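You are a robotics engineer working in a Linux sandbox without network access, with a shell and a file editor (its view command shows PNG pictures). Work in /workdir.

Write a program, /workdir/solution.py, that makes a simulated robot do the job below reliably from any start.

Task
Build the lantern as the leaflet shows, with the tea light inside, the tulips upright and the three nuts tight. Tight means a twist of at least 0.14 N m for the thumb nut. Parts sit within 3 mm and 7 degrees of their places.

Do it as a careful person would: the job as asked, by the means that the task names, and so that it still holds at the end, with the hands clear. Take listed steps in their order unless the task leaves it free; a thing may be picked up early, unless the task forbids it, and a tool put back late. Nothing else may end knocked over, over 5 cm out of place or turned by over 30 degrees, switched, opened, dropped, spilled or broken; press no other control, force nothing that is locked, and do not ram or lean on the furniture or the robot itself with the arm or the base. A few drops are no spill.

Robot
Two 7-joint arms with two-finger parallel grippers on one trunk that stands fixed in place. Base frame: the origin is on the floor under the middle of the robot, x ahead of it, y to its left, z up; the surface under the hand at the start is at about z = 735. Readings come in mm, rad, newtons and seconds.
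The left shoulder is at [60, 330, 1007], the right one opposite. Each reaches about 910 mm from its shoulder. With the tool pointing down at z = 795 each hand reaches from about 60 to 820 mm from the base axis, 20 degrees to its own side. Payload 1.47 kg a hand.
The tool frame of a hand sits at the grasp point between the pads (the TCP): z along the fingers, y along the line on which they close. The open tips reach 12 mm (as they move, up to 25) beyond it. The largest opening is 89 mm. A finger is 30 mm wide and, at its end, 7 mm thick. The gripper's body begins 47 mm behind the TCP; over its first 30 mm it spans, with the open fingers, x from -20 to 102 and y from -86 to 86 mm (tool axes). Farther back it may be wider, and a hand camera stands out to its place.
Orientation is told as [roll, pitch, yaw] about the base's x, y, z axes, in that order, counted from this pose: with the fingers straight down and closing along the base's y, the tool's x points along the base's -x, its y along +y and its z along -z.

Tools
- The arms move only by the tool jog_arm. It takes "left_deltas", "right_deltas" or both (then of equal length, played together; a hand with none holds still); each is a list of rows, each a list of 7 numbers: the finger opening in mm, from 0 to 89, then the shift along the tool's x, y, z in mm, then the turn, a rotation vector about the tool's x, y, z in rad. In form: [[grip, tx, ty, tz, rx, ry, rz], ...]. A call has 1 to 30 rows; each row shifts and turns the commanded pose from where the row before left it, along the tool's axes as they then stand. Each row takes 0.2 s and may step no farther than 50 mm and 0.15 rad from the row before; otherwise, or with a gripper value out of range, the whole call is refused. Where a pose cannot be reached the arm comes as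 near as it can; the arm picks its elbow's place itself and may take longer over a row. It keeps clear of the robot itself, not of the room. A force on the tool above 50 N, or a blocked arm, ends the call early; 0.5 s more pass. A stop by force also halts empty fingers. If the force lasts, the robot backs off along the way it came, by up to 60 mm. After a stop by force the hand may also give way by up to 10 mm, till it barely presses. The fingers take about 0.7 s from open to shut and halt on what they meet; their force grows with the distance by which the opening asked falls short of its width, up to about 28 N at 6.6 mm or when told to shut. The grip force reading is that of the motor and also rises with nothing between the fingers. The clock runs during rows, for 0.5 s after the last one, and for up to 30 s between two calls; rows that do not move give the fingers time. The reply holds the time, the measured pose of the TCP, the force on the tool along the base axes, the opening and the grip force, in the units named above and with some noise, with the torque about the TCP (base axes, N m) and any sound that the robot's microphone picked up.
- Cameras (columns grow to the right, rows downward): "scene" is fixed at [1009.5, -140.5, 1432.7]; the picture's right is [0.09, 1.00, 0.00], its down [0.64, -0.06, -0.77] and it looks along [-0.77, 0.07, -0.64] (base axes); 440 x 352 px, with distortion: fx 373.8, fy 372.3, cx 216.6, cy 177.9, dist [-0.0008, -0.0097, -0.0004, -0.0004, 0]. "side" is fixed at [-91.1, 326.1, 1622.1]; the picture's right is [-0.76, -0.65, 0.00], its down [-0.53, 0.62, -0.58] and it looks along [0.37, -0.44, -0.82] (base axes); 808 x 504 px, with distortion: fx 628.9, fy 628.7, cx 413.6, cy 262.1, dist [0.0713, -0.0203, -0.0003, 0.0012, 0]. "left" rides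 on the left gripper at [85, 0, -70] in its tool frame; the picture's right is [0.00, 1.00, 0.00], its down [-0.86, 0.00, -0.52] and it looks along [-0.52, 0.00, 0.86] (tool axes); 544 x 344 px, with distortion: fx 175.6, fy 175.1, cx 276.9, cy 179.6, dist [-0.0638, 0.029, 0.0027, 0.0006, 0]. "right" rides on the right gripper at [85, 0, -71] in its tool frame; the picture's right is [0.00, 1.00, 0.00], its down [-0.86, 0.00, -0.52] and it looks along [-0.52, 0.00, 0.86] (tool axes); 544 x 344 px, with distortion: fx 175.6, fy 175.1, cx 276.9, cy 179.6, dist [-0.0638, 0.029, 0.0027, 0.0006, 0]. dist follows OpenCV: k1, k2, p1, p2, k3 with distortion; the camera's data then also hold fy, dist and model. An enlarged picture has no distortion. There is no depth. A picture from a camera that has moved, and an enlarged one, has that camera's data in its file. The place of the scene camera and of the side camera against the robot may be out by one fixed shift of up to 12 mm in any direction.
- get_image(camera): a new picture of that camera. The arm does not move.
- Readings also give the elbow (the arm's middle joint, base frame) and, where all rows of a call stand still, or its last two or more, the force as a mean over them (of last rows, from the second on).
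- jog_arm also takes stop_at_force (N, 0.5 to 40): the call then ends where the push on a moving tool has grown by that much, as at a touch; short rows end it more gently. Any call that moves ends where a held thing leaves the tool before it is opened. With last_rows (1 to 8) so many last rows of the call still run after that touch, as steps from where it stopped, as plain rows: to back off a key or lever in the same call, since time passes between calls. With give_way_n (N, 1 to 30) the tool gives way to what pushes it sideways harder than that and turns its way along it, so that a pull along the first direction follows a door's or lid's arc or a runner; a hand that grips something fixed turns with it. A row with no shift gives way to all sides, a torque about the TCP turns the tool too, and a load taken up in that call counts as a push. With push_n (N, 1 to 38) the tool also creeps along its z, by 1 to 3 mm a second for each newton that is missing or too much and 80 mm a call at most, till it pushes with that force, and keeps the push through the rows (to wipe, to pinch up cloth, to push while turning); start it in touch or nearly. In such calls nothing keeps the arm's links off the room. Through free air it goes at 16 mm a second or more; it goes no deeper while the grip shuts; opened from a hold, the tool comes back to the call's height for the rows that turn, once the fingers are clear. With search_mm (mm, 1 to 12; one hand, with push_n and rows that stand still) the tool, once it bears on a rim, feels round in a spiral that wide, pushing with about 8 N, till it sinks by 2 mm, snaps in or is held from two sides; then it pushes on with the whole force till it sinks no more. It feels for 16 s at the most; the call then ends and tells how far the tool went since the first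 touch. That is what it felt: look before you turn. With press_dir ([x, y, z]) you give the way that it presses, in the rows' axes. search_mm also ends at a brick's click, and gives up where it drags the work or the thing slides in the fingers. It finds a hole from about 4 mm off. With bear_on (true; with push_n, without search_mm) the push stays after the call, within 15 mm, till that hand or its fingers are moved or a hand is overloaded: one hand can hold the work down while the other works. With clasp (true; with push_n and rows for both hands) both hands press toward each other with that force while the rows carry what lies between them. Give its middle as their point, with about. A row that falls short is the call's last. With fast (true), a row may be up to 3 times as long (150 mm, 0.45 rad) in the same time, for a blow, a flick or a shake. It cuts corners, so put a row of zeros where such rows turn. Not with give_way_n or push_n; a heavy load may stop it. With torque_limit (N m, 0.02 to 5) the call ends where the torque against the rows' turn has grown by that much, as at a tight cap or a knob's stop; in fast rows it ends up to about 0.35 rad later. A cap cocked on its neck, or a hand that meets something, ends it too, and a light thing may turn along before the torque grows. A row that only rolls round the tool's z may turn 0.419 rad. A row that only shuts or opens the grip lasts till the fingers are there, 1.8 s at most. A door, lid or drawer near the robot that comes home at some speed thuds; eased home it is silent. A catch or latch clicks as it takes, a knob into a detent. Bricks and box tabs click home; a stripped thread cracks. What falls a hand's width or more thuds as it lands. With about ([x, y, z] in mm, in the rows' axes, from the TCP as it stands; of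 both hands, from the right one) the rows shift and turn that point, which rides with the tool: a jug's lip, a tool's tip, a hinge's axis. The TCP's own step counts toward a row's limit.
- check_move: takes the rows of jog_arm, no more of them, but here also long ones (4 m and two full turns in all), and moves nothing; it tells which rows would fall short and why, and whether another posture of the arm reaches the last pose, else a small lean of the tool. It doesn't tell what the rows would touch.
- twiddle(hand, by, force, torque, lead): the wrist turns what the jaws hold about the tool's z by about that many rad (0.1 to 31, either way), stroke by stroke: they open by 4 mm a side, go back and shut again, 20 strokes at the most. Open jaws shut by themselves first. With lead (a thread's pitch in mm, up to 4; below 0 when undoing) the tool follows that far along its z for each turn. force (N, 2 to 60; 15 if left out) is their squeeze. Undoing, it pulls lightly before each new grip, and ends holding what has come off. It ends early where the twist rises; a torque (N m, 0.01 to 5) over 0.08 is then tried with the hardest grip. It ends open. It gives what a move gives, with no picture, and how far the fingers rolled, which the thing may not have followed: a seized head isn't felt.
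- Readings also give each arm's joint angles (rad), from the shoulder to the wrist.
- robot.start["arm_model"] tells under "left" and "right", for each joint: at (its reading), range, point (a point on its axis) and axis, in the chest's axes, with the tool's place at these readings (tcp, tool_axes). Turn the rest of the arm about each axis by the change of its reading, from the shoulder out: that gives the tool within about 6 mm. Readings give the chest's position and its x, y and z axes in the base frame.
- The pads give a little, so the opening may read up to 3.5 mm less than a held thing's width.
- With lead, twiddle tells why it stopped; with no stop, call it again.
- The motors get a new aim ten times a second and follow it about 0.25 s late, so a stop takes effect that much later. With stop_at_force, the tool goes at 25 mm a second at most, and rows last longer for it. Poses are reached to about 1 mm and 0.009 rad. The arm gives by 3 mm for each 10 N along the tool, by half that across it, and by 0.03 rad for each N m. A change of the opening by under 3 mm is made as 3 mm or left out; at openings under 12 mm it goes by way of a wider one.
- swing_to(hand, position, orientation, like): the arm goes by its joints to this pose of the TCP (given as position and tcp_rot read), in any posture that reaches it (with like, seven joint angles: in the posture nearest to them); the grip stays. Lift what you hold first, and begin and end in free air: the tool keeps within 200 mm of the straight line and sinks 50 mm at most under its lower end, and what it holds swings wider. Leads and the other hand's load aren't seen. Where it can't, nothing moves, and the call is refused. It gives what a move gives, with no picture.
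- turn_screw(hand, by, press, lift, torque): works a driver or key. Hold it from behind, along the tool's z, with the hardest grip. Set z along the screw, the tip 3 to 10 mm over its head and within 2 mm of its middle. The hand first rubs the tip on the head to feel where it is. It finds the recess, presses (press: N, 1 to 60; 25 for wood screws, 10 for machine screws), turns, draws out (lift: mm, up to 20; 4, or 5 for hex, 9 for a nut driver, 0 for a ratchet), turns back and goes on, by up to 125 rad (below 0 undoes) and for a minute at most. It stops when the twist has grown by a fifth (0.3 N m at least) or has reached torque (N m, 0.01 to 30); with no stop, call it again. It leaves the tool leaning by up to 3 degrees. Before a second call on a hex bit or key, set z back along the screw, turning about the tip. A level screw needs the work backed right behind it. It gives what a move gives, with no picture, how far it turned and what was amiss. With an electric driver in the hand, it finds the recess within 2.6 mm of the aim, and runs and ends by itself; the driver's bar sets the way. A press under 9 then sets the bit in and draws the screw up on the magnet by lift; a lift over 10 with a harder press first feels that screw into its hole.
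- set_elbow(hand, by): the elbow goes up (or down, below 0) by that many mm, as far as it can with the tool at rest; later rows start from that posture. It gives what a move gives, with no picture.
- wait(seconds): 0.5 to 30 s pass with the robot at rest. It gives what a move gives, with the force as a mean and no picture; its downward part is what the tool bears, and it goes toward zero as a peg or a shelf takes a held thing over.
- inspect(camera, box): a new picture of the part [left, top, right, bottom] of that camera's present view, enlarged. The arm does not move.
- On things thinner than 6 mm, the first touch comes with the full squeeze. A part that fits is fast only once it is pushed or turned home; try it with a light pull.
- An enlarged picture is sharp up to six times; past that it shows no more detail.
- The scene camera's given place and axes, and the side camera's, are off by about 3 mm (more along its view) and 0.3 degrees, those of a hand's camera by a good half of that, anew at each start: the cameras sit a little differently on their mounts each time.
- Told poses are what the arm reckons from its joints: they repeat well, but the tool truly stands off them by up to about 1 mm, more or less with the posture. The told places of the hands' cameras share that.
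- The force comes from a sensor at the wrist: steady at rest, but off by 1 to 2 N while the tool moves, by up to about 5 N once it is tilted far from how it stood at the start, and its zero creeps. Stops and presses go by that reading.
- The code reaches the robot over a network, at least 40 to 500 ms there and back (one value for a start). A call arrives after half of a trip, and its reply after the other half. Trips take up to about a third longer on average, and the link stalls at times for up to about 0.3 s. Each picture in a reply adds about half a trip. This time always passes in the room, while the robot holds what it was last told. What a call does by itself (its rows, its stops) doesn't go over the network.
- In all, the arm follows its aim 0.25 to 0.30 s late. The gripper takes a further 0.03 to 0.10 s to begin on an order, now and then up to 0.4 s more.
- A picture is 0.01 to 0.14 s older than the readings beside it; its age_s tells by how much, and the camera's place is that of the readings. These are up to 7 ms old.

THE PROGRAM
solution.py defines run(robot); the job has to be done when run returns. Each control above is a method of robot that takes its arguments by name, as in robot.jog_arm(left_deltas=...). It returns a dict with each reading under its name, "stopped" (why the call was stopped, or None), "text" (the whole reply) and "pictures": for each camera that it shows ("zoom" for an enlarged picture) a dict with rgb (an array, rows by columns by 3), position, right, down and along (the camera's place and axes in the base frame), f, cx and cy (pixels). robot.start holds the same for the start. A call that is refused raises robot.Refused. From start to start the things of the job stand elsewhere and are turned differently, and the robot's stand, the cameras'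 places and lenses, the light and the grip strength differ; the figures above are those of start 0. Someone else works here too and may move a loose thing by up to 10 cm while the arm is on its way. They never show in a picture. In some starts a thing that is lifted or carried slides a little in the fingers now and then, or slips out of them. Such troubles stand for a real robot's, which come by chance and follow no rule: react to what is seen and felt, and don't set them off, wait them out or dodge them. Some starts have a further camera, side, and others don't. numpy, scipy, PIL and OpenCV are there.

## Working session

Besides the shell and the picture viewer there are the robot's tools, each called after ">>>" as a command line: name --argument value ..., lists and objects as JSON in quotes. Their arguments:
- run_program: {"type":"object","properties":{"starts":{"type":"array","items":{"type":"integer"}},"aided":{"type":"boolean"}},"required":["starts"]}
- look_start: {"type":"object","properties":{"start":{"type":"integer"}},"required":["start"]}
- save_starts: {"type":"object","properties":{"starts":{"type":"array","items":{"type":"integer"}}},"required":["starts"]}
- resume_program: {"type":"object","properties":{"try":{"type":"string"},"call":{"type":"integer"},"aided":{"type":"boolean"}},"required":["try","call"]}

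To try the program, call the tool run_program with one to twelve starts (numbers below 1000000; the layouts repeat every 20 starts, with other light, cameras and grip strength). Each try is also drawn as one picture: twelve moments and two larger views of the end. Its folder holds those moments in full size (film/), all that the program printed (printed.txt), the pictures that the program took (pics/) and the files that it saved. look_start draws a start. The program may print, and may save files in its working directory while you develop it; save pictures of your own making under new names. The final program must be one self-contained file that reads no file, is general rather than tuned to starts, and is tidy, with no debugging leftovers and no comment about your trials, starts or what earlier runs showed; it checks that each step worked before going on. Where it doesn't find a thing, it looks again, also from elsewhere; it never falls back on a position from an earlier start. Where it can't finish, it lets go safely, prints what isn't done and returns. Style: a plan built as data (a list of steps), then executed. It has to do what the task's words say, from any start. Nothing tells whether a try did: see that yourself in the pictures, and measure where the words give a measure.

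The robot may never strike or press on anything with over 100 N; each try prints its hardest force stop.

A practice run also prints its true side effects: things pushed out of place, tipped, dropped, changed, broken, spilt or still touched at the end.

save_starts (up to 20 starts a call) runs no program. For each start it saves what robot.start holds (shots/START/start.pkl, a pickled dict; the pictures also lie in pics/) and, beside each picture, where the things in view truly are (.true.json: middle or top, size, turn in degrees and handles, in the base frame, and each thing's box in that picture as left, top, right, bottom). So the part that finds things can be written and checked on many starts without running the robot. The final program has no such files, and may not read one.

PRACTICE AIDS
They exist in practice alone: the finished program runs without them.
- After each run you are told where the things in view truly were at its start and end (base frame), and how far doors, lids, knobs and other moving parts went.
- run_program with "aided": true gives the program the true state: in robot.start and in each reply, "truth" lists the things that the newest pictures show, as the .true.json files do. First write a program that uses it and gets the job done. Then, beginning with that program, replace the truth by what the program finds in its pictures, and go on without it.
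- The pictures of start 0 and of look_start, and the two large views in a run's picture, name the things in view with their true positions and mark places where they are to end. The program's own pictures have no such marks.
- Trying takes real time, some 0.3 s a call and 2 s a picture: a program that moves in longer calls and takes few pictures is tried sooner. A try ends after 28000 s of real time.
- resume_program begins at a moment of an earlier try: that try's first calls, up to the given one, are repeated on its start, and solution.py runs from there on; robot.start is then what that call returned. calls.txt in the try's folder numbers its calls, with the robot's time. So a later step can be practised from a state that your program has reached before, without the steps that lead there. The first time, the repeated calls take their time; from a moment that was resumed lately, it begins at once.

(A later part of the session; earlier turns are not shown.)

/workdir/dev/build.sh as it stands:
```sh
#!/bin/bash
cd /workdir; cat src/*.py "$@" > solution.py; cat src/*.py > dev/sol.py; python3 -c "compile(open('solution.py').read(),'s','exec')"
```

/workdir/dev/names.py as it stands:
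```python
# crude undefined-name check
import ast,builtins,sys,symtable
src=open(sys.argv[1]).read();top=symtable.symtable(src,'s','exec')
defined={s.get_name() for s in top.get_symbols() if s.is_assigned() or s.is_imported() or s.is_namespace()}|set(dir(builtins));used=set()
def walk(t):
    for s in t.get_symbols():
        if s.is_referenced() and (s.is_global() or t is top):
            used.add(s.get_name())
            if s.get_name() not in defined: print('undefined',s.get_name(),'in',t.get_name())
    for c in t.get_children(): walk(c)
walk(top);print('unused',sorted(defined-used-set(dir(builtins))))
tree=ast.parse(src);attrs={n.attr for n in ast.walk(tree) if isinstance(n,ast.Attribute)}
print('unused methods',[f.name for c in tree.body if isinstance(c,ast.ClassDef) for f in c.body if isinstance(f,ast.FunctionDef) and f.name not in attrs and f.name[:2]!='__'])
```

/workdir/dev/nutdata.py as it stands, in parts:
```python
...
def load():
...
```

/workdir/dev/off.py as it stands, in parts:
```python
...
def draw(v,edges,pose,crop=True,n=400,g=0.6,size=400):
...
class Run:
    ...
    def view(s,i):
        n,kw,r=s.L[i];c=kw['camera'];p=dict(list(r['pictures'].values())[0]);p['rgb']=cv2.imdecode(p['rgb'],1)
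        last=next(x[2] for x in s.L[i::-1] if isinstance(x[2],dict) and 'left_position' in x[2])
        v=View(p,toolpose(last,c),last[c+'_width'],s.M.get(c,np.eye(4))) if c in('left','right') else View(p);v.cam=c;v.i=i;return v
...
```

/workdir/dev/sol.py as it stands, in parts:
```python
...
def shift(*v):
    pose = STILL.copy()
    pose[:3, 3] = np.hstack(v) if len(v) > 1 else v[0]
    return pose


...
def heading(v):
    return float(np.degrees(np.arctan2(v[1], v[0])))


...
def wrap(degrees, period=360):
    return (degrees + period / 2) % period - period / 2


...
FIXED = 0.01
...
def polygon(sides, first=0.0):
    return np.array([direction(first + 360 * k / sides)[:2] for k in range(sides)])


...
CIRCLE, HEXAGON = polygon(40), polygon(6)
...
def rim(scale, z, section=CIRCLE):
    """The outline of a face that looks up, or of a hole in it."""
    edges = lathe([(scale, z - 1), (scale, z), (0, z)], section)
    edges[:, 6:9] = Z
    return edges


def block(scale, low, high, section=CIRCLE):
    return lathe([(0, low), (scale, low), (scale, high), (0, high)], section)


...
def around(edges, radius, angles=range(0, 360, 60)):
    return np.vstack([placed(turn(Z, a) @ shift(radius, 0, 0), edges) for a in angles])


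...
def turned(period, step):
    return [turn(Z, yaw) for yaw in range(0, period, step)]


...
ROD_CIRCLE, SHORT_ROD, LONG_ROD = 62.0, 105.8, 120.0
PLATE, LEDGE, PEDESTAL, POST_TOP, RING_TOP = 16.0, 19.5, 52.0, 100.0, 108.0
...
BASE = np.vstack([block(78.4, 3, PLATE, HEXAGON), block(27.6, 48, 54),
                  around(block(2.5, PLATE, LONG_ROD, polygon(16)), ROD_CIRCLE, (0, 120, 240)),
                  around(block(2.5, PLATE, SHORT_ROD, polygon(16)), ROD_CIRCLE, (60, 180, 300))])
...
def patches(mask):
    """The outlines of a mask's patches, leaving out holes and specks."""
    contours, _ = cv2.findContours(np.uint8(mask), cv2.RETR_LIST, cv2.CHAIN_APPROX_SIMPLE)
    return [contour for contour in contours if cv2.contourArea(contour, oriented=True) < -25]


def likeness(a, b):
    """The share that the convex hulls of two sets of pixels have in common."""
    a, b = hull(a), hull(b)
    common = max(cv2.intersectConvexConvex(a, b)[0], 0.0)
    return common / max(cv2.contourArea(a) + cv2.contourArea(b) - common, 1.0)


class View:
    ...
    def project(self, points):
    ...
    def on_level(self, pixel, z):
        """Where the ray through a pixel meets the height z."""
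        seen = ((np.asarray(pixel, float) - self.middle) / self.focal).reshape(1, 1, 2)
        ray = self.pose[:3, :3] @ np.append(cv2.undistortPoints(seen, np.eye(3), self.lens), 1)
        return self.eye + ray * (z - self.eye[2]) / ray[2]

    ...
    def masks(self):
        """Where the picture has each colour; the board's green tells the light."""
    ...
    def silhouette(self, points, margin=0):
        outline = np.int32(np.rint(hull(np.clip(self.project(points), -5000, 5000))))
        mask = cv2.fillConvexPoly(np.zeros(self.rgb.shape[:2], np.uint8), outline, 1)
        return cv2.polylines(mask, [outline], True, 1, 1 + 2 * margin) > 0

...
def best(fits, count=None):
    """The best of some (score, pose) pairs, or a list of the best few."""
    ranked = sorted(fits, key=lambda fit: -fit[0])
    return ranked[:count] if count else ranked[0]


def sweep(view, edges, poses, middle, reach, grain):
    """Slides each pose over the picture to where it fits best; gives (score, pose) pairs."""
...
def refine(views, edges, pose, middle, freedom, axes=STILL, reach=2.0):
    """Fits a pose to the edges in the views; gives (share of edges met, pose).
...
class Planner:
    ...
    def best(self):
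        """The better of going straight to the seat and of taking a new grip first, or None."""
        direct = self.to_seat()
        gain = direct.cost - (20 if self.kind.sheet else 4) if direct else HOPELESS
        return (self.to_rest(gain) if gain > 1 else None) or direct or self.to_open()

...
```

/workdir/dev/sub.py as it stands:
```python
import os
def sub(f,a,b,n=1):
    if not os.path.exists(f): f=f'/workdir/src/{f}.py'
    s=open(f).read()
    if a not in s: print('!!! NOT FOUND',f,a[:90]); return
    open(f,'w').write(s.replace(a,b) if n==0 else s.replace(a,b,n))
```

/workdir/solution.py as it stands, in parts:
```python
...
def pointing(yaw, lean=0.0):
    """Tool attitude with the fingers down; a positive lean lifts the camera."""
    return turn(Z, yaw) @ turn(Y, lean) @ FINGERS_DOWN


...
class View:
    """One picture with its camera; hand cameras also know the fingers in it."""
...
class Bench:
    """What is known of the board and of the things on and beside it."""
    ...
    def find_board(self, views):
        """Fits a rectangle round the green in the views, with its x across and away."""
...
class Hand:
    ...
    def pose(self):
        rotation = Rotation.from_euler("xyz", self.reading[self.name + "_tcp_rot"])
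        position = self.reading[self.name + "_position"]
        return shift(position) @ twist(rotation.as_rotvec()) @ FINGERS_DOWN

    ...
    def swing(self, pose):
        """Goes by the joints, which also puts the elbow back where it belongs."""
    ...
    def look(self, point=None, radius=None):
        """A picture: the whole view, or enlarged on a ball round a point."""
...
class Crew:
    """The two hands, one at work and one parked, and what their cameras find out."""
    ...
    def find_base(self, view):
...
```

View /tmp/a.png

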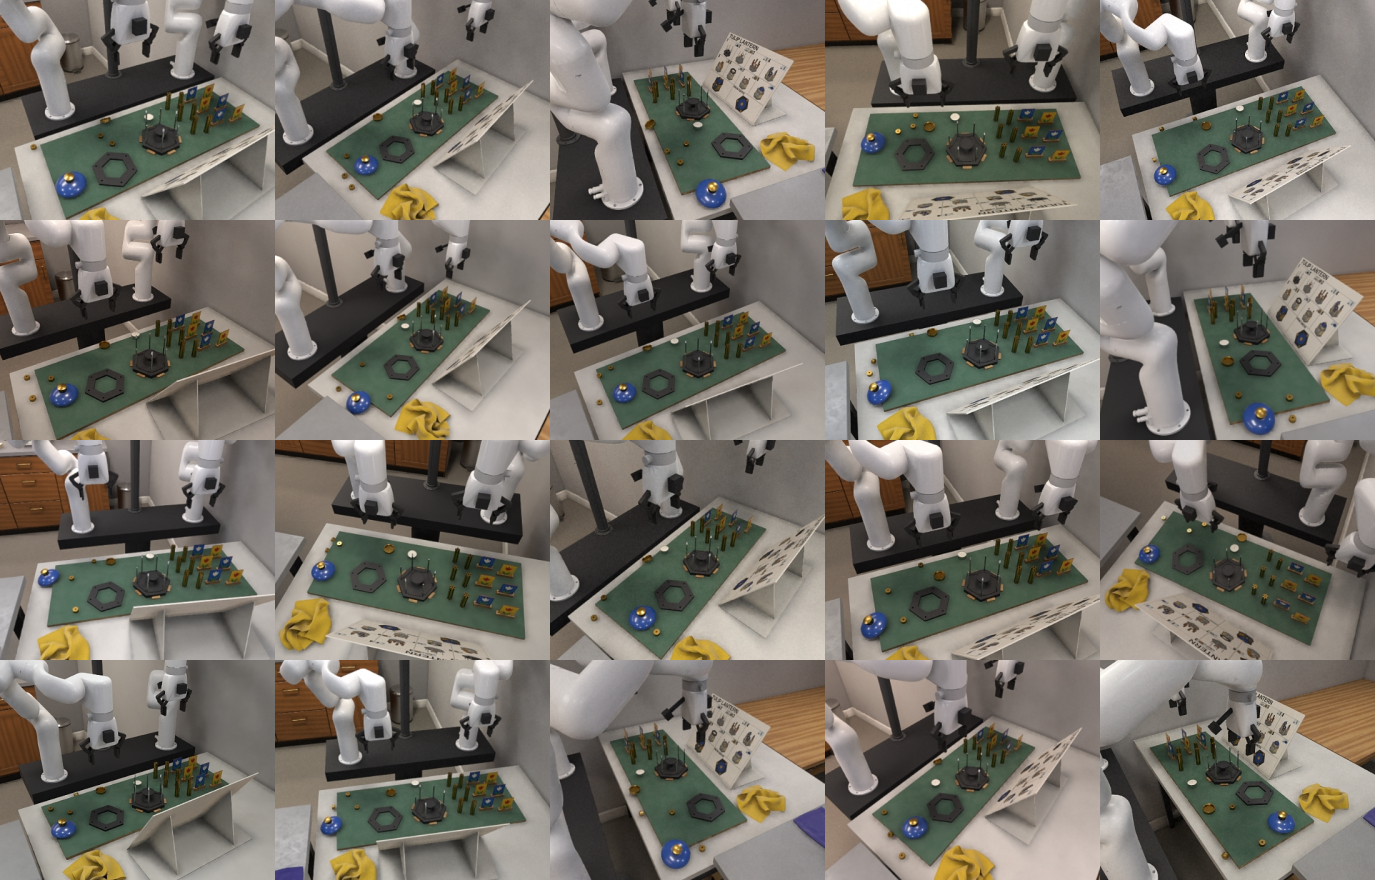

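```bash
cd /workdir && cat > /tmp/fb4.py <<'E'
from off import *
D=pickle.load(open('/tmp/fb.pkl','rb'))
middle=PLATE*Z
rods=np.vstack([around(block(2.5, PLATE, LONG_ROD, polygon(16)), ROD_CIRCLE, (0, 120, 240)),around(block(2.5, PLATE, SHORT_ROD, polygon(16)), ROD_CIRCLE, (60, 180, 300))])
models={'now':BASE,'noped':np.vstack([block(78.4, 3, PLATE, HEXAGON),rods]),'rim':np.vstack([rim(78.4, PLATE, HEXAGON),rim(27.6,54),rods]),'rods':rods}
ims=[]
for run,v,s,lan in D[:21]:
    o=[]
    for name,E in models.items():
        fits=[]
        for outline in patches(v.masks['dark']):
            spot=v.on_level(cv2.minEnclosingCircle(outline)[0],747+PLATE)
            disc=spot+rim(75,0)[:,:3]
            if likeness(outline,v.project(disc))>0.4 and v.masks['green'][v.silhouette(spot+rim(30,0)[:,:3])].mean()<0.3:
                fits+=sweep(v,E,[shift(spot-middle)@yaw for yaw in turned(120,2)],middle,25,1.0)
        sc,p=best(refine([v],E,q,middle,[3,3,FIXED,FIXED,FIXED,3]) for _,q in best(fits,6))
        o.append(f"{name} {best(fits)[0]:.2f} {sc:.2f} {(p-lan)[:2,3].round(1)} {wrap(heading(p[:3,0])-90,120):.1f}")
        if name=='now' and len(ims)<6: ims.append(draw(v,E,p,size=450))
    print(run,' | '.join(o))
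cv2.imwrite('/tmp/a.png',np.vstack([np.hstack(ims[:3]),np.hstack(ims[3:])])[...,::-1])
E
timeout 550 dev/py /tmp/fb4.py
```

```text
014_start0 now 0.25 0.39 [0.8 1.2] -0.0 | noped 0.25 0.47 [0.8 1.2] 59.9 | rim 0.25 0.39 [0.8 1.2] -0.0 | rods 0.32 0.50 [0.8 1.1] 59.9
014_start1 now 0.27 0.21 [-3.7  5. ] 56.3 | noped 0.27 0.46 [-0.6  1. ] 59.9 | rim 0.27 0.21 [-3.7  5. ] 56.3 | rods 0.28 0.52 [-0.3  0.9] 60.0
014_start10 now 0.26 0.24 [-1.  -0.2] 1.9 | noped 0.26 0.24 [-1.1 -0.1] -58.1 | rim 0.26 0.24 [-1.  -0.2] 1.9 | rods 0.28 0.26 [-0.8 -3.2] 2.4
014_start17 now 0.26 0.30 [0.4 0.4] 0.9 | noped 0.28 0.43 [-0.2  0.1] 0.4 | rim 0.27 0.32 [-2.7  0.9] -2.0 | rods 0.30 0.48 [-0.7 -0.1] 0.0
014_start4 now 0.25 0.24 [-3.6 -0.7] -59.9 | noped 0.26 0.55 [-1.9 -1.6] 59.9 | rim 0.25 0.24 [-3.6 -0.7] -59.9 | rods 0.29 0.51 [-1.7 -1.6] 59.9
014_start7 now 0.24 0.20 [ 5.6 -1.5] 3.8 | noped 0.24 0.24 [-1.4 -1.4] 59.9 | rim 0.24 0.20 [ 5.6 -1.5] 3.8 | rods 0.30 0.51 [ 0.7 -0.3] -60.0
015_start2 now 0.26 0.35 [ 0.8 -0.9] 0.2 | noped 0.28 0.40 [ 0.8 -0.8] 0.2 | rim 0.26 0.35 [ 0.8 -0.9] 0.2 | rods 0.34 0.43 [ 0.8 -0.8] 0.2
015_start5 now 0.28 0.34 [0.7 0.1] 0.2 | noped 0.33 0.38 [0.7 0.1] -59.8 | rim 0.28 0.34 [0.7 0.1] 0.2 | rods 0.41 0.42 [0.5 0.1] 0.2
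015_start8 now 0.26 0.37 [ 2.7 -2.2] -59.9 | noped 0.26 0.45 [ 2.6 -2.2] 0.1 | rim 0.26 0.37 [ 2.7 -2.2] -59.9 | rods 0.30 0.40 [ 2.5 -2.3] 0.1
016_start11 now 0.26 0.23 [-1.7 -2.1] 2.0 | noped 0.27 0.21 [-4.9 -1.1] -59.7 | rim 0.26 0.23 [-1.7 -2.1] 2.0 | rods 0.29 0.47 [-2.3  0.2] 0.1
016_start12 now 0.27 0.24 [-1.6  0.8] -0.0 | noped 0.26 0.38 [0.4 0. ] 0.4 | rim 0.27 0.24 [-1.6  0.8] -0.0 | rods 0.34 0.49 [-0.1 -0.1] -0.1
016_start13 now 0.25 0.33 [-1.8  1.4] -59.9 | noped 0.26 0.41 [-1.8  1.4] -59.9 | rim 0.25 0.33 [-1.8  1.4] -59.9 | rods 0.32 0.44 [-1.7  1.2] 0.2
016_start14 now 0.28 0.31 [-1.  -0.1] 59.7 | noped 0.27 0.33 [-0.5 -0.8] -59.5 | rim 0.29 0.33 [-0.5 -0.1] -0.3 | rods 0.30 0.50 [-0.1  0.1] -0.2
016_start15 now 0.27 0.24 [-1.1 -3.3] 2.0 | noped 0.29 0.36 [ 1.3 -1.4] 59.5 | rim 0.28 0.23 [-1.2 -3.1] -58.2 | rods 0.30 0.49 [ 1.3 -2.3] 0.1
016_start16 now 0.37 0.39 [-1.5 -0.3] -59.8 | noped 0.36 0.42 [-1.7 -1.1] 0.1 | rim 0.34 0.39 [-1.6 -1.4] -59.9 | rods 0.37 0.47 [-1.4  0.4] 0.2
016_start18 now 0.29 0.26 [-2.8  3.1] -0.8 | noped 0.31 0.27 [-0.2 -2.1] 2.5 | rim 0.28 0.26 [-2.8  3.1] -0.8 | rods 0.29 0.51 [ 2.  -0.2] -0.0
016_start19 now 0.26 0.39 [ 1.6 -0.3] 0.1 | noped 0.30 0.43 [ 2.  -0.2] 0.3 | rim 0.26 0.39 [ 1.6 -0.3] 0.1 | rods 0.30 0.48 [ 1.7 -0.4] 0.1
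016_start28 now 0.25 0.28 [0.2 1.8] 59.5 | noped 0.26 0.46 [0.7 1.5] -0.2 | rim 0.25 0.28 [0.2 1.8] 59.5 | rods 0.33 0.42 [0.6 1.5] -0.2
016_start3 now 0.24 0.22 [-1.7  1.8] 0.2 | noped 0.27 0.49 [ 2.8 -0.8] -59.7 | rim 0.24 0.22 [-1.7  1.8] 0.2 | rods 0.26 0.50 [ 2.9 -0.8] -59.7
016_start6 now 0.31 0.40 [ 0.6 -0.5] -0.0 | noped 0.34 0.46 [ 0.6 -0.5] -0.1 | rim 0.31 0.40 [ 0.6 -0.5] -0.0 | rods 0.36 0.47 [ 0.4 -0.5] -0.1
016_start9 now 0.25 0.21 [-5.9 -3.1] -0.8 | noped 0.26 0.39 [-0.7 -0.6] 0.1 | rim 0.25 0.21 [-5.9 -3.1] -0.8 | rods 0.36 0.46 [-0.7 -0.7] 0.0
```

View /tmp/a.png

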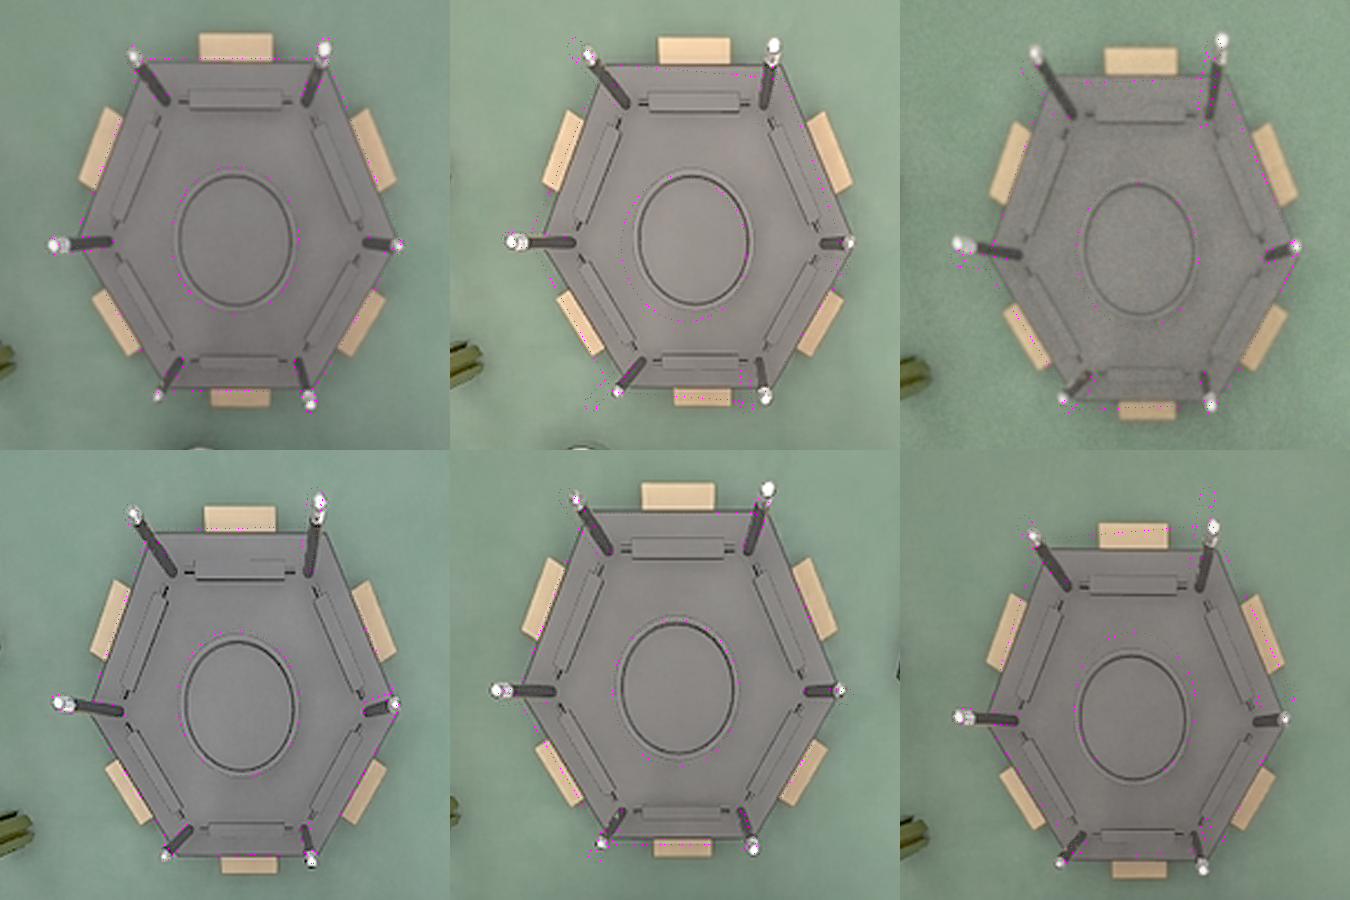

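```bash
cd /workdir && cat > /tmp/fb4.py <<'E'
from off import *
D=pickle.load(open('/tmp/fb.pkl','rb'))
middle=PLATE*Z
rods=np.vstack([around(block(2.5, PLATE, LONG_ROD, polygon(16)), ROD_CIRCLE, (0, 120, 240)),around(block(2.5, PLATE, SHORT_ROD, polygon(16)), ROD_CIRCLE, (60, 180, 300))])
models={'now':BASE,'noped':np.vstack([block(78.4, 3, PLATE, HEXAGON),rods])}
for run,v,s,lan in D[:21]:
    o=[]
    for name,E in models.items():
        fits=[]
        for outline in patches(v.masks['dark']):
            spot=v.on_level(cv2.minEnclosingCircle(outline)[0],747+PLATE)
            disc=spot+rim(75,0)[:,:3]
            if likeness(outline,v.project(disc))>0.4 and v.masks['green'][v.silhouette(spot+rim(30,0)[:,:3])].mean()<0.3:
                poses=[shift(spot-middle)@yaw for yaw in turned(120,1)]
                poses=[p for _,p in sweep(v,E,poses,middle,30,2.5)]
                fits+=sweep(v,E,poses,middle,8,1.0)
                if name=='now':o.append(f'{(spot-lan[:3,3])[:2].round()} {likeness(outline,v.project(disc)):.2f}')
        sc,p=best(refine([v],E,q,middle,[3,3,FIXED,FIXED,FIXED,3]) for _,q in best(fits,6))
        o.append(f"{name} {best(fits)[0]:.2f} {sc:.2f} {(p-lan)[:2,3].round(1)} {wrap(heading(p[:3,0])-90,120):.1f}")
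    print(run,' | '.join(o))
E
timeout 550 dev/py /tmp/fb4.py
```

```text
014_start0 [9. 2.] 0.83 | now 0.46 0.40 [0.9 1.2] -0.1 | noped 0.49 0.47 [0.8 1.2] 59.9
014_start1 [9. 4.] 0.83 | now 0.48 0.40 [-0.4  1. ] -0.0 | noped 0.52 0.45 [-0.3  0.9] 60.0
014_start10 [-266. -381.] 0.43 | [12. -8.] 0.79 | now 0.46 0.39 [ 1.4 -1.5] 0.0 | noped 0.53 0.45 [ 1.4 -1.5] 0.0
014_start17 [11.  5.] 0.83 | now 0.42 0.46 [-0.4 -0.1] 0.2 | noped 0.55 0.49 [-0.6 -0.2] 0.1
014_start4 [-260.  306.] 0.43 | [ 8. -2.] 0.83 | now 0.48 0.46 [-1.8 -1.6] 59.9 | noped 0.53 0.55 [-1.8 -1.6] -0.0
014_start7 [-260.  300.] 0.46 | [11.  2.] 0.83 | now 0.49 0.42 [ 0.7 -0.3] 60.0 | noped 0.53 0.49 [ 0.7 -0.3] 60.0
015_start2 [ 8. -7.] 0.82 | now 0.42 0.36 [ 1.  -0.9] 0.2 | noped 0.48 0.40 [ 0.9 -0.8] 0.2
015_start5 [-257.  308.] 0.42 | [6. 4.] 0.86 | now 0.45 0.35 [0.8 0.1] 0.3 | noped 0.50 0.39 [0.9 0.1] 0.3
015_start8 [13. -6.] 0.82 | now 0.46 0.38 [ 2.7 -2.2] 0.1 | noped 0.54 0.45 [ 2.6 -2.2] 0.2
016_start11 [ 9. -4.] 0.81 | now 0.45 0.37 [-2.3  0.2] 0.1 | noped 0.54 0.44 [-2.4  0.3] 0.1
016_start12 [10. -5.] 0.81 | now 0.57 0.48 [-0.  -0.1] -0.1 | noped 0.57 0.56 [-0.  -0.1] -0.0
016_start13 [10. -0.] 0.79 | now 0.39 0.36 [-1.7  1.3] 0.2 | noped 0.47 0.40 [-1.8  1.4] -59.8
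016_start14 [13.  4.] 0.82 | now 0.42 0.42 [0.2 0.3] -0.2 | noped 0.51 0.43 [0.1 0.1] -0.1
016_start15 [16. -7.] 0.81 | now 0.49 0.46 [ 1.5 -2.4] 0.2 | noped 0.47 0.51 [ 1.5 -2.3] 0.1
016_start16 [-158. -476.] 0.44 | [ 5. 18.] 0.80 | now 0.48 0.38 [-1.5 -0.4] -59.9 | noped 0.52 0.42 [-1.5 -0.6] 0.1
016_start18 [17. -6.] 0.80 | now 0.47 0.48 [ 2.2 -0.1] -0.0 | noped 0.56 0.54 [ 2.1 -0.2] 0.0
016_start19 [13.  1.] 0.83 | now 0.42 0.43 [ 2.  -0.3] 0.2 | noped 0.44 0.46 [ 1.9 -0.3] 0.1
016_start28 [11.  1.] 0.81 | now 0.46 0.42 [0.8 1.4] -0.2 | noped 0.53 0.46 [0.8 1.5] -0.2
016_start3 [15. -6.] 0.80 | now 0.49 0.44 [ 2.9 -0.9] 0.3 | noped 0.56 0.51 [ 2.9 -0.8] -59.7
016_start6 [10.  3.] 0.83 | now 0.41 0.41 [ 0.6 -0.5] -0.0 | noped 0.52 0.46 [ 0.6 -0.5] -0.0
016_start9 [7. 5.] 0.83 | now 0.41 0.33 [-0.6 -0.6] 0.1 | noped 0.49 0.40 [-0.8 -0.6] -0.0
```

```bash
cd /workdir && cat > /tmp/e.py <<'E'
from sub import sub
sub('45_crew','''            if likeness(outline, view.project(spot + rim(75, 0)[:, :3])) > 0.4:
                poses = [shift(spot - middle) @ yaw for yaw in turned(120, 2)]
                fits += sweep(view, BASE, poses, middle, 25, 1.0)
''','''            disc, hub = (spot + rim(radius, 0)[:, :3] for radius in (75, 30))
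            if (likeness(outline, view.project(disc)) > 0.4
                    and view.masks["green"][view.silhouette(hub)].mean() < 0.3):
                poses = [shift(spot - middle) @ yaw for yaw in turned(120, 1)]
                _, poses = zip(*sweep(view, BASE, poses, middle, 30, 2.5))
                fits += sweep(view, BASE, poses, middle, 8, 1.0)
''')
sub('45_crew','''        for hand in self.hands:
            with suppress(OutOfReach):
                hand.swing(shift(hand.pose[:3, 3]) @ pointing(hand.yaw))
        scene = View(self.robot.get_image(camera="scene")["pictures"]["scene"])
        bench.find_board([hand.look() for hand in self.hands] if self.attempt % 2 else [scene])
''','''        scene = View(self.robot.get_image(camera="scene")["pictures"]["scene"])
        close = [hand.look() for hand in self.hands]
        bench.find_board(([scene] + close, [scene], close)[self.attempt // 2 % 3])
        for hand in self.hands:
            with suppress(OutOfReach):
                hand.swing(shift(hand.pose[:3, 3]) @ pointing(hand.yaw))
''')
E
dev/py /tmp/e.py; dev/build.sh dev/rec.py; cat > /tmp/fb5.py <<'E'
from off import *
D=pickle.load(open('/tmp/fb.pkl','rb'))
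class C: bench=Bench()
for run,v,s,lan in D:
    p=Crew.find_base(C,v);print(run,(p-lan)[:2,3].round(1),round(wrap(heading(p[:3,0])-90,60),1),end=' | ')
E
timeout 300 dev/py /tmp/fb5.py; python3 dev/names.py solution.py
```

```text
014_start0 [0.9 1.2] -0.1 | 014_start1 [-0.3  0.9] -0.0 | 014_start10 [ 1.4 -1.5] 0.0 | 014_start17 [-0.6 -0.1] 0.0 | 014_start4 [-1.8 -1.6] -0.0 | 014_start7 [ 0.7 -0.3] 0.0 | 015_start2 [ 1.  -0.9] 0.2 | 015_start5 [0.8 0.1] 0.3 | 015_start8 [ 2.7 -2.3] 0.1 | 016_start11 [-2.3  0.2] 0.1 | 016_start12 [-0.  -0.1] -0.1 | 016_start13 [-1.7  1.3] 0.2 | 016_start14 [0.3 0.2] -0.1 | 016_start15 [ 1.5 -2.4] 0.2 | 016_start16 [-1.5 -0.4] 0.1 | 016_start18 [ 2.2 -0.1] -0.0 | 016_start19 [ 1.9 -0.3] 0.1 | 016_start28 [0.8 1.5] -0.1 | 016_start3 [ 2.9 -1. ] 0.3 | 016_start6 [ 0.7 -0.5] -0.0 | 016_start9 [-0.6 -0.6] 0.1 | 017_start13 [-1.7  1.5] 0.2 | 017_start16 [-1.5 -0.4] 0.1 | 018_start13 [-1.9  1.3] 0.2 | 018_start16 [-1.8 -0.7] 0.1 | undefined _R in log
undefined _R in true_offset
undefined _R in scene_zoom
undefined _R in _carry
unused ['SLOT', 'THREAD', 'TIGHTEN', 'corner', 'scene_zoom', 'side']
unused methods []
```

```bash
cd /workdir; grep -c "_Rec" solution.py; grep -n "hub" solution.py
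```

```text
2
1534:            disc, hub = (spot + rim(radius, 0)[:, :3] for radius in (75, 30))
1536:                    and view.masks["green"][view.silhouette(hub)].mean() < 0.3):
```

>>> run_program --starts '[20,22]' --aided true

```text
start 20: the program ran to its end; ended at 2012 s after 988 calls; force stops 0; side effects: none; picture: runs/020_start20/film.png
truly, at the start (base frame, mm): candle cup middle [221.0, -188.0, 752.0], turned -177.0 degrees; tea light middle [303.0, -31.0, 757.0], turned -139.0 degrees; corner post middle [280.0, 78.0, 789.0], turned -90.0 degrees; corner post middle [300.0, 128.0, 789.0], turned -90.0 degrees; corner post middle [365.0, 78.0, 789.0], turned -90.0 degrees; corner post middle [385.0, 128.0, 789.0], turned -90.0 degrees; corner post middle [450.0, 78.0, 789.0], turned -90.0 degrees; corner post middle [470.0, 128.0, 789.0], turned -90.0 degrees; blue tulip panel middle [286.0, 198.0, 786.0], turned -90.0 degrees; yellow tulip panel middle [306.0, 278.0, 786.0], turned -90.0 degrees; blue tulip panel middle [391.0, 278.0, 786.0], turned -90.0 degrees; yellow tulip panel middle [371.0, 198.0, 786.0], turned -90.0 degrees; blue tulip panel middle [456.0, 198.0, 786.0], turned -90.0 degrees; yellow tulip panel middle [476.0, 278.0, 786.0], turned -90.0 degrees; top ring middle [459.0, -259.0, 751.0], turned -5.0 degrees; lantern roof middle [450.0, -404.0, 772.0], turned -103.0 degrees
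truly, at the end (base frame, mm): candle cup middle [420.0, -52.0, 805.0], turned -85.0 degrees; tea light middle [419.0, -52.0, 811.0], turned 140.0 degrees; corner post middle [475.0, -83.0, 805.0], turned -89.0 degrees; corner post middle [475.0, -21.0, 805.0], turned -89.0 degrees; corner post middle [367.0, -21.0, 805.0], turned -90.0 degrees; corner post middle [367.0, -83.0, 805.0], turned -89.0 degrees; corner post middle [420.0, 10.0, 805.0], turned -87.0 degrees; corner post middle [422.0, -114.0, 805.0], turned -90.0 degrees; blue tulip panel middle [448.0, -5.0, 806.0], turned -30.0 degrees; yellow tulip panel middle [395.0, -99.0, 806.0], turned -30.0 degrees; blue tulip panel middle [449.0, -99.0, 806.0], turned -150.0 degrees; yellow tulip panel middle [475.0, -51.0, 806.0], turned -90.0 degrees; blue tulip panel middle [367.0, -53.0, 806.0], turned -90.0 degrees; yellow tulip panel middle [394.0, -6.0, 806.0], turned -150.0 degrees; top ring middle [421.0, -52.0, 851.0], turned 30.0 degrees; lantern roof middle [421.0, -52.0, 873.0], turned -43.0 degrees
tea light in the cup: it has been moved

start 22: the program ran to its end; ended at 1981 s after 1042 calls; force stops 0; side effects: none; picture: runs/020_start22/film.png
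truly, at the start (base frame, mm): candle cup middle [216.0, -36.0, 750.0], turned -69.0 degrees; tea light middle [392.0, -126.0, 757.0], turned 142.0 degrees; corner post middle [280.0, 128.0, 789.0], turned -90.0 degrees; corner post middle [300.0, 178.0, 789.0], turned -90.0 degrees; corner post middle [365.0, 128.0, 789.0], turned -90.0 degrees; corner post middle [385.0, 178.0, 789.0], turned -90.0 degrees; corner post middle [450.0, 128.0, 789.0], turned -90.0 degrees; corner post middle [470.0, 178.0, 789.0], turned -90.0 degrees; blue tulip panel middle [286.0, 248.0, 786.0], turned -90.0 degrees; yellow tulip panel middle [306.0, 328.0, 786.0], turned -90.0 degrees; blue tulip panel middle [391.0, 328.0, 786.0], turned -90.0 degrees; yellow tulip panel middle [371.0, 248.0, 786.0], turned -90.0 degrees; blue tulip panel middle [456.0, 248.0, 786.0], turned -90.0 degrees; yellow tulip panel middle [476.0, 328.0, 786.0], turned -90.0 degrees; top ring middle [469.0, -269.0, 751.0], turned 90.0 degrees; lantern roof middle [308.0, -436.0, 766.0], turned -121.0 degrees
truly, at the end (base frame, mm): candle cup middle [420.0, -1.0, 805.0], turned -9.0 degrees; tea light middle [420.0, 0.0, 811.0], turned -158.0 degrees; corner post middle [473.0, -33.0, 805.0], turned -89.0 degrees; corner post middle [473.0, 30.0, 805.0], turned -91.0 degrees; corner post middle [366.0, 29.0, 805.0], turned -90.0 degrees; corner post middle [366.0, -33.0, 805.0], turned -90.0 degrees; corner post middle [419.0, 60.0, 805.0], turned -90.0 degrees; corner post middle [420.0, -64.0, 805.0], turned -90.0 degrees; blue tulip panel middle [446.0, 44.0, 806.0], turned -29.0 degrees; yellow tulip panel middle [473.0, -1.0, 806.0], turned -90.0 degrees; blue tulip panel middle [446.0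, -49.0, 806.0], turned 30.0 degrees; yellow tulip panel middle [393.0, 44.0, 806.0], turned -150.0 degrees; blue tulip panel middle [366.0, -2.0, 806.0], turned -90.0 degrees; yellow tulip panel middle [393.0, -49.0, 806.0], turned -30.0 degrees; top ring middle [419.0, -1.0, 851.0], turned 150.0 degrees; lantern roof middle [420.0, -2.0, 873.0], turned -47.0 degrees
blue panel 2: it slipped out of the fingers
blue panel 2: it is not in its place
```

```bash
cd /workdir; grep -E "register|search|caught|TROUBLE|!!" runs/020_start20/out.txt | cut -c1-150; echo; grep -E "register|search|caught|TROUBLE|!!" runs/020_start22/out.txt | cut -c1-150
```

```text
156 register 3 [0.3 0.1 -1.8 -0.2] 0.12
195 register 3 [0.1 0.0 0.4 0.1] 0.03
200 TROUBLE it has been moved None <[302.3 -30.8 807.5] yaw225 lean0/-0>
240 register 3 [0.2 0.0 0.1 -0.0] 0.07
279 register 3 [-0.1 0.1 0.1 -0.0] 0.03
318 register 3 [0.1 -0.4 -0.0 -0.0] 0.02
357 register 3 [0.1 0.0 -0.4 0.0] 0.09
396 register 3 [0.1 0.2 -0.0 0.1] 0.06
436 register 3 [0.3 0.0 0.2 -0.1] 0.03
475 register 2 [-0.0 0.0 -0.1 0.1] 0.01
515 register 3 [0.4 0.3 0.2 -0.2] 0.05
553 register 3 [0.3 0.1 0.0 -0.0] 0.05
591 register 3 [-0.6 0.1 0.3 -0.0] 0.02
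629 register 3 [0.3 -0.5 -0.1 0.1] 0.07
667 register 3 [0.2 0.2 0.3 -0.1] 0.06
705 register 3 [0.0 0.2 -0.4 0.1] 0.05
744 register 3 [0.3 0.3 -0.0 -0.1] 0.03
779 register 2 [-0.1 -0.3 -0.2 -0.0] 0.02
816 register 3 [0.0 0.2 0.0 -0.0] 0.03
853 register 3 [-0.0 -0.1 0.1 0.1] 0.02
884 register 3 [0.4 -0.3 -0.3 -0.0] 0.07
909 register 3 [-0.2 0.2 0.6 0.1] 0.09
932 register 2 [-0.1 -0.7 0.4 0.6] 0.03
963 register 3 [0.1 0.3 -0.0 -0.2] 0.03

134 register 3 [0.0 -0.0 -1.3 0.1] 0.08
173 register 3 [0.1 -0.1 -0.4 0.1] 0.04
212 register 3 [0.0 -0.1 -0.0 0.0] 0.02
253 register 3 [-0.0 0.1 -0.4 -0.0] 0.08
292 register 3 [0.0 0.1 -0.0 -0.0] 0.06
310 search None [1.0 1.3 11.2] [-0.3 -0.8 -1.2]
334 register 3 [-0.2 -0.2 0.1 0.1] 0.06
374 register 3 [-0.3 0.1 0.2 0.0] 0.02
415 register 3 [0.3 -0.0 -0.4 0.0] 0.02
455 register 3 [0.2 0.2 -0.2 -0.1] 0.02
493 register 3 [-0.0 -0.1 0.0 -0.0] 0.05
500 TROUBLE it slipped out of the fingers stopped in row 5 (left hand): the held thing left the tool; the commanded pose is now the measured one <[286
516 register 3 [-0.2 -0.2 0.3 0.1] 0.03
522 TROUBLE it is not in its place None <[363.4 -94.0 921.6] yaw240 lean0/0>
561 register 3 [0.2 -0.3 -0.3 -0.0] 0.05
623 register 2 [0.5 0.2 0.4 -0.0] 0.02
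672 register 3 [-0.2 0.3 -0.2 -0.0] 0.13
712 register 3 [-0.4 -0.2 0.0 0.0] 0.07
750 register 3 [0.2 -0.1 0.1 -0.0] 0.06
794 register 3 [0.3 -0.1 0.2 -0.0] 0.08
829 register 2 [-0.2 -0.1 -0.0 -0.0] 0.00
866 register 3 [0.4 0.1 0.1 -0.1] 0.12
884 search stopped in row 8 (right hand): it sank and bears again, or is held from two sides; the commanded pose is now the measured one [-0.3 0.1 0.3
907 register 3 [-0.2 -0.0 0.2 0.0] 0.09
938 register 3 [-0.3 0.1 -0.2 0.1] 0.03
963 register 3 [-0.2 0.2 0.3 0.2] 0.05
986 register 2 [-0.6 -0.0 0.4 -0.0] 0.02
1017 register 3 [0.3 -0.2 0.0 -0.3] 0.06
```

View /workdir/runs/020_start22/film.png

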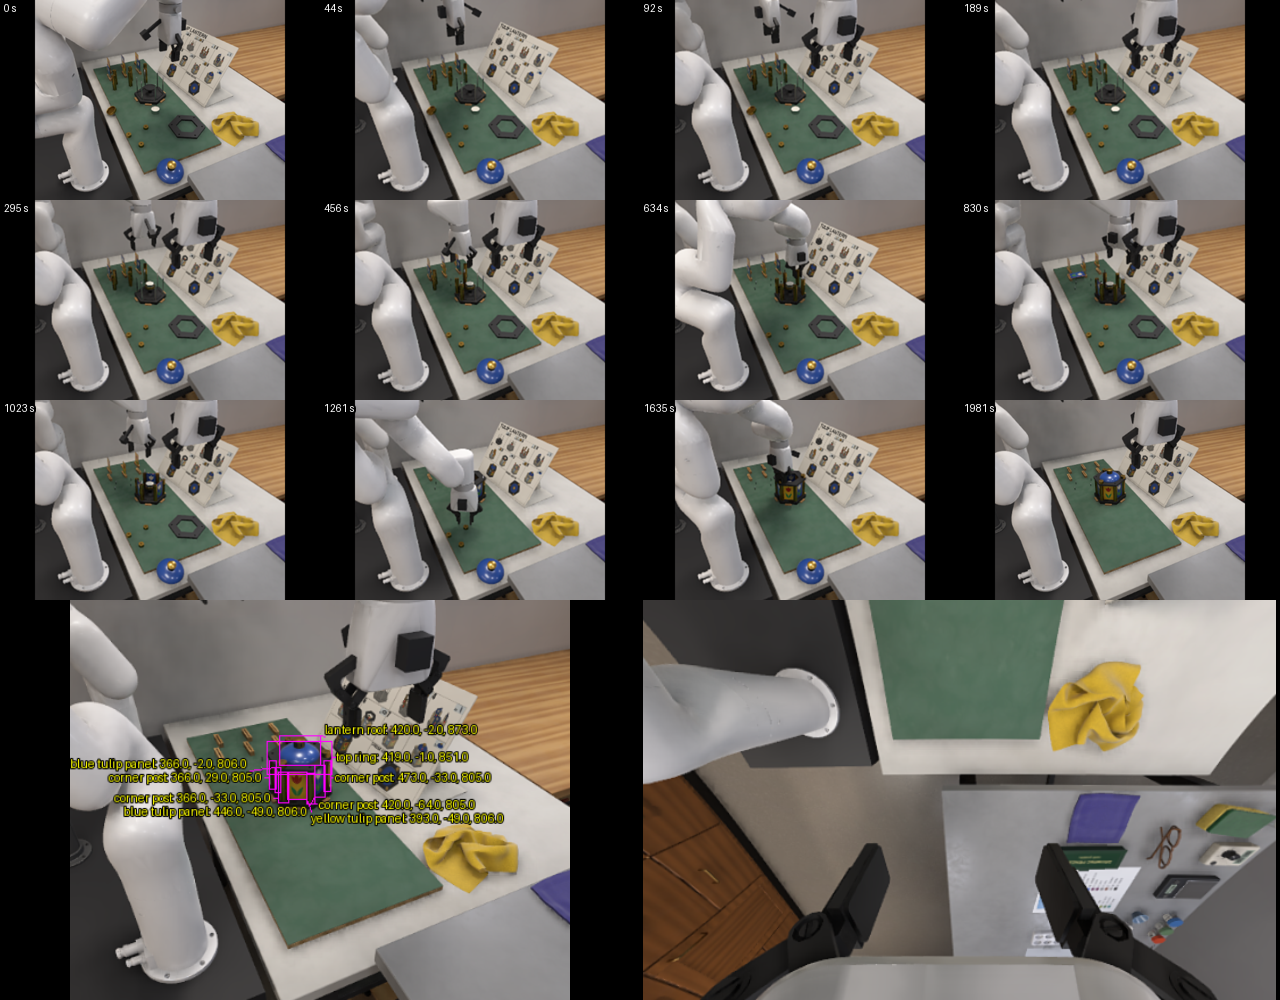

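```bash
cd /workdir && awk '$1>=296 && $1<=322' runs/020_start22/out.txt | grep -v " rod " | cut -c1-220; echo; awk '$1>=495 && $1<=660' runs/020_start22/out.txt | grep -v " rod " | cut -c1-240; echo;  awk '$1>=870 && $1<=895' runs/020_start22/out.txt | grep -v " rod " | cut -c1-220; tail -1 runs/020_start2?/out.txt
```

```text
297 last look 0.72 0.96 [0.5 0.3 0.1]
299 grip 18.90 [0.1 0.0 -0.3] [-0.1 0.0 0.3]
304 in hand 0.73 [0.4 0.7 -0.8] [-0.1 0.0 -0.3] 18.90 (true [0.1 0.3 2.0] 0)
307 lower True [-0.0 -0.6 91.5] [0.4 -0.4 -0.3]
309 in hand 0.70 [0.4 -0.8 -0.0] [0.0 -0.1 0.6] 18.90 (true [1.1 0.5 0.8] 1)
310 search None [1.0 1.3 11.2] [-0.3 -0.8 -1.2]
311 lower True [1.4 1.6 1.5] [-0.6 -1.2 0.5]
321 check post 0.80 0.72 [0.4 0.4 1.5] [0.0 0.1 -0.5] (true [1.1 0.9 2.2] 0)
321 == post 4 457

496 pick left <[286.1 247.7 813.2] yaw90 lean-0/0> hold 0 22.00 cost 2.31 to <[446.3 -48.4 831.7] yaw30 lean0/0>
498 grip 1.90 [-2.8 0.9 0.7] [0.6 -0.6 0.2]
500 TROUBLE it slipped out of the fingers stopped in row 5 (left hand): the held thing left the tool; the commanded pose is now the measured one <[286.2 247.4 967.8] yaw90 lean0/-0>
510 check blue panel 0.21 0.13 [-0.7 -0.4 0.3] [-0.0 0.0 0.7] 
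516 register 3 [-0.2 -0.2 0.3 0.1] 0.03
522 check blue panel 0.25 0.17 [-0.3 0.1 -1.0] [0.2 -0.5 0.2] 
522 TROUBLE it is not in its place None <[363.4 -94.0 921.6] yaw240 lean0/0>
526 == blue panel 2 763
547 stock ((roof 0.61 [307.0 -437.0 765.0] 10) (yell 0.60 [475.0 329.0 785.0] 3) (nut 0.49 [259.0 -287.0 753.0] 2) (nut 0.44 [310.0 -206.0 752.0] 4) (nut 0.41 [232.0 -219.0 752.0] 2) (yell 0.36 [308.0 327.0 787.0] 2) (yell 0.35 [375.0 247.0
554 measure blue panel 0.61 0.74 <[386.4 327.8 746.6] tilt4.2@3 yaw90.1> moved [-1.5 1.0 -0.7] (true [0.6 -0.0 0.0] 2)
561 register 3 [0.2 -0.3 -0.3 -0.0] 0.05
564 pick left <[390.4 328.0 813.9] yaw90 lean-0/0> hold 0 22.00 cost 2.18 to <[446.3 -48.9 831.7] yaw210 lean-0/-0>
566 grip 1.90 [-0.9 -0.2 0.2] [-0.2 -0.4 0.1]
571 in hand 0.84 [0.3 0.9 -1.4] [-0.2 -0.2 -0.5] 1.90 (true [-0.3 -0.2 0.9] 0)
576 lower True [0.6 -0.0 3.5] [-0.1 -0.1 -0.1]
578 in hand 0.58 [1.3 1.1 0.8] [-0.2 -0.1 -0.2] 1.90 (true [-1.0 -0.2 -0.2] 0)
588 check blue panel 0.76 0.68 [-0.9 -0.4 1.8] [-0.0 -0.0 0.1] (true [-0.3 -0.1 2.3] 0)
588 == blue panel 3 882
594 measure blue panel 0.61 0.93 <[288.8 246.9 761.2] tilt90.7@-2 yaw87.9> moved [0.5 0.1 -1.3] (true [0.7 0.5 1.3] 90)
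597 pick left <[346.2 244.8 778.2] yaw178 lean14/-0> hold 2 71.00 cost 4.71 to <[254.6 -99.9 770.2] yaw330 lean0/-0>
599 last look 0.51 0.89 [-0.4 -0.0 0.0]
601 grip 50.70 [-1.6 -0.2 5.3] [-0.5 -0.1 2.0]
606 rest <[306.5 -129.8 767.9] tilt105.0@150 yaw-120.0> tool <[254.0 -99.5 770.9] yaw330 lean0/0> -1.03
617 measure blue panel 0.69 0.91 <[306.6 -131.5 747.5] tilt89.7@150 yaw-119.9> moved [-1.1 -1.1 -10.2] (true [1.7 0.9 0.5] 90)
623 register 2 [0.5 0.2 0.4 -0.0] 0.02
626 pick left <[242.3 -94.6 770.7] yaw150 lean60/-0> hold 2 71.00 cost 11.37 to <[435.2 24.2 886.7] yaw60 lean-30/0>
628 last look 0.73 0.99 [1.8 0.2 -1.3]
630 floor <[242.8 -94.8 769.0] yaw150 lean60/-0> [0.9 -0.5 0.9]
633 grip 50.70 [0.7 -0.3 3.4] [-0.7 -0.4 0.1]
638 in hand 0.83 [0.8 -1.9 2.5] [0.4 0.1 -1.5] 50.70 (true [1.0 -1.3 -2.0] 1)
644 in hand 0.82 [0.2 0.5 0.1] [0.1 0.0 0.2] 50.70 (true [-1.4 -0.8 0.8] 0)
648 ease [-0.4 0.4 -3.5] [-0.1 0.4 -0.5]
650 in hand 0.61 [-0.4 0.0 0.4] [0.1 -0.3 0.3] 50.70 (true [-0.3 -0.4 1.4] 0)
659 check blue panel 0.79 0.71 [-0.3 0.2 -1.0] [-0.0 -0.0 -0.3] (true [-0.7 -0.3 1.9] 0)
659 == yellow panel 1 1013

871 last look 0.73 1.00 [0.5 -0.5 0.2]
873 grip 19.60 [0.1 -0.2 0.8] [0.0 0.2 0.3]
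878 in hand 0.73 [0.7 -1.5 0.0] [-0.1 0.1 -0.1] 19.60 
881 lower True [-0.1 0.0 4.7] [0.4 -0.6 0.7]
883 in hand 0.73 [0.4 0.5 -0.4] [-0.0 0.1 0.0] 19.60 
884 search stopped in row 8 (right hand): it sank and bears again, or is held from two sides; the commanded pose is now the measured one [-0.3 0.1 0.3] [0.7 0.7 1.3]
885 lower True [-0.3 0.1 0.3] [0.6 0.3 1.3]
894 check nut 0.65 0.57 [-0.6 0.1 0.6] [0.3 -0.1 -0.0] tail: option used in invalid context -- 1
```

```bash
cd /workdir && for r in runs/020_start2?; do tail -n1 $r/out.txt; ls $r/pics | grep -c png; done; stat -c '%y %n' runs/020_start2?/film.png runs/020_start2?/out.txt
```

```text
988 cpu 165.90
235
1042 cpu 145.15
248
1970-01-01 00:00:00.000000000 +0000 runs/020_start20/film.png
1970-01-01 00:00:00.000000000 +0000 runs/020_start22/film.png
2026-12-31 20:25:35.975067855 +0000 runs/020_start20/out.txt
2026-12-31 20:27:25.771477447 +0000 runs/020_start22/out.txt
```

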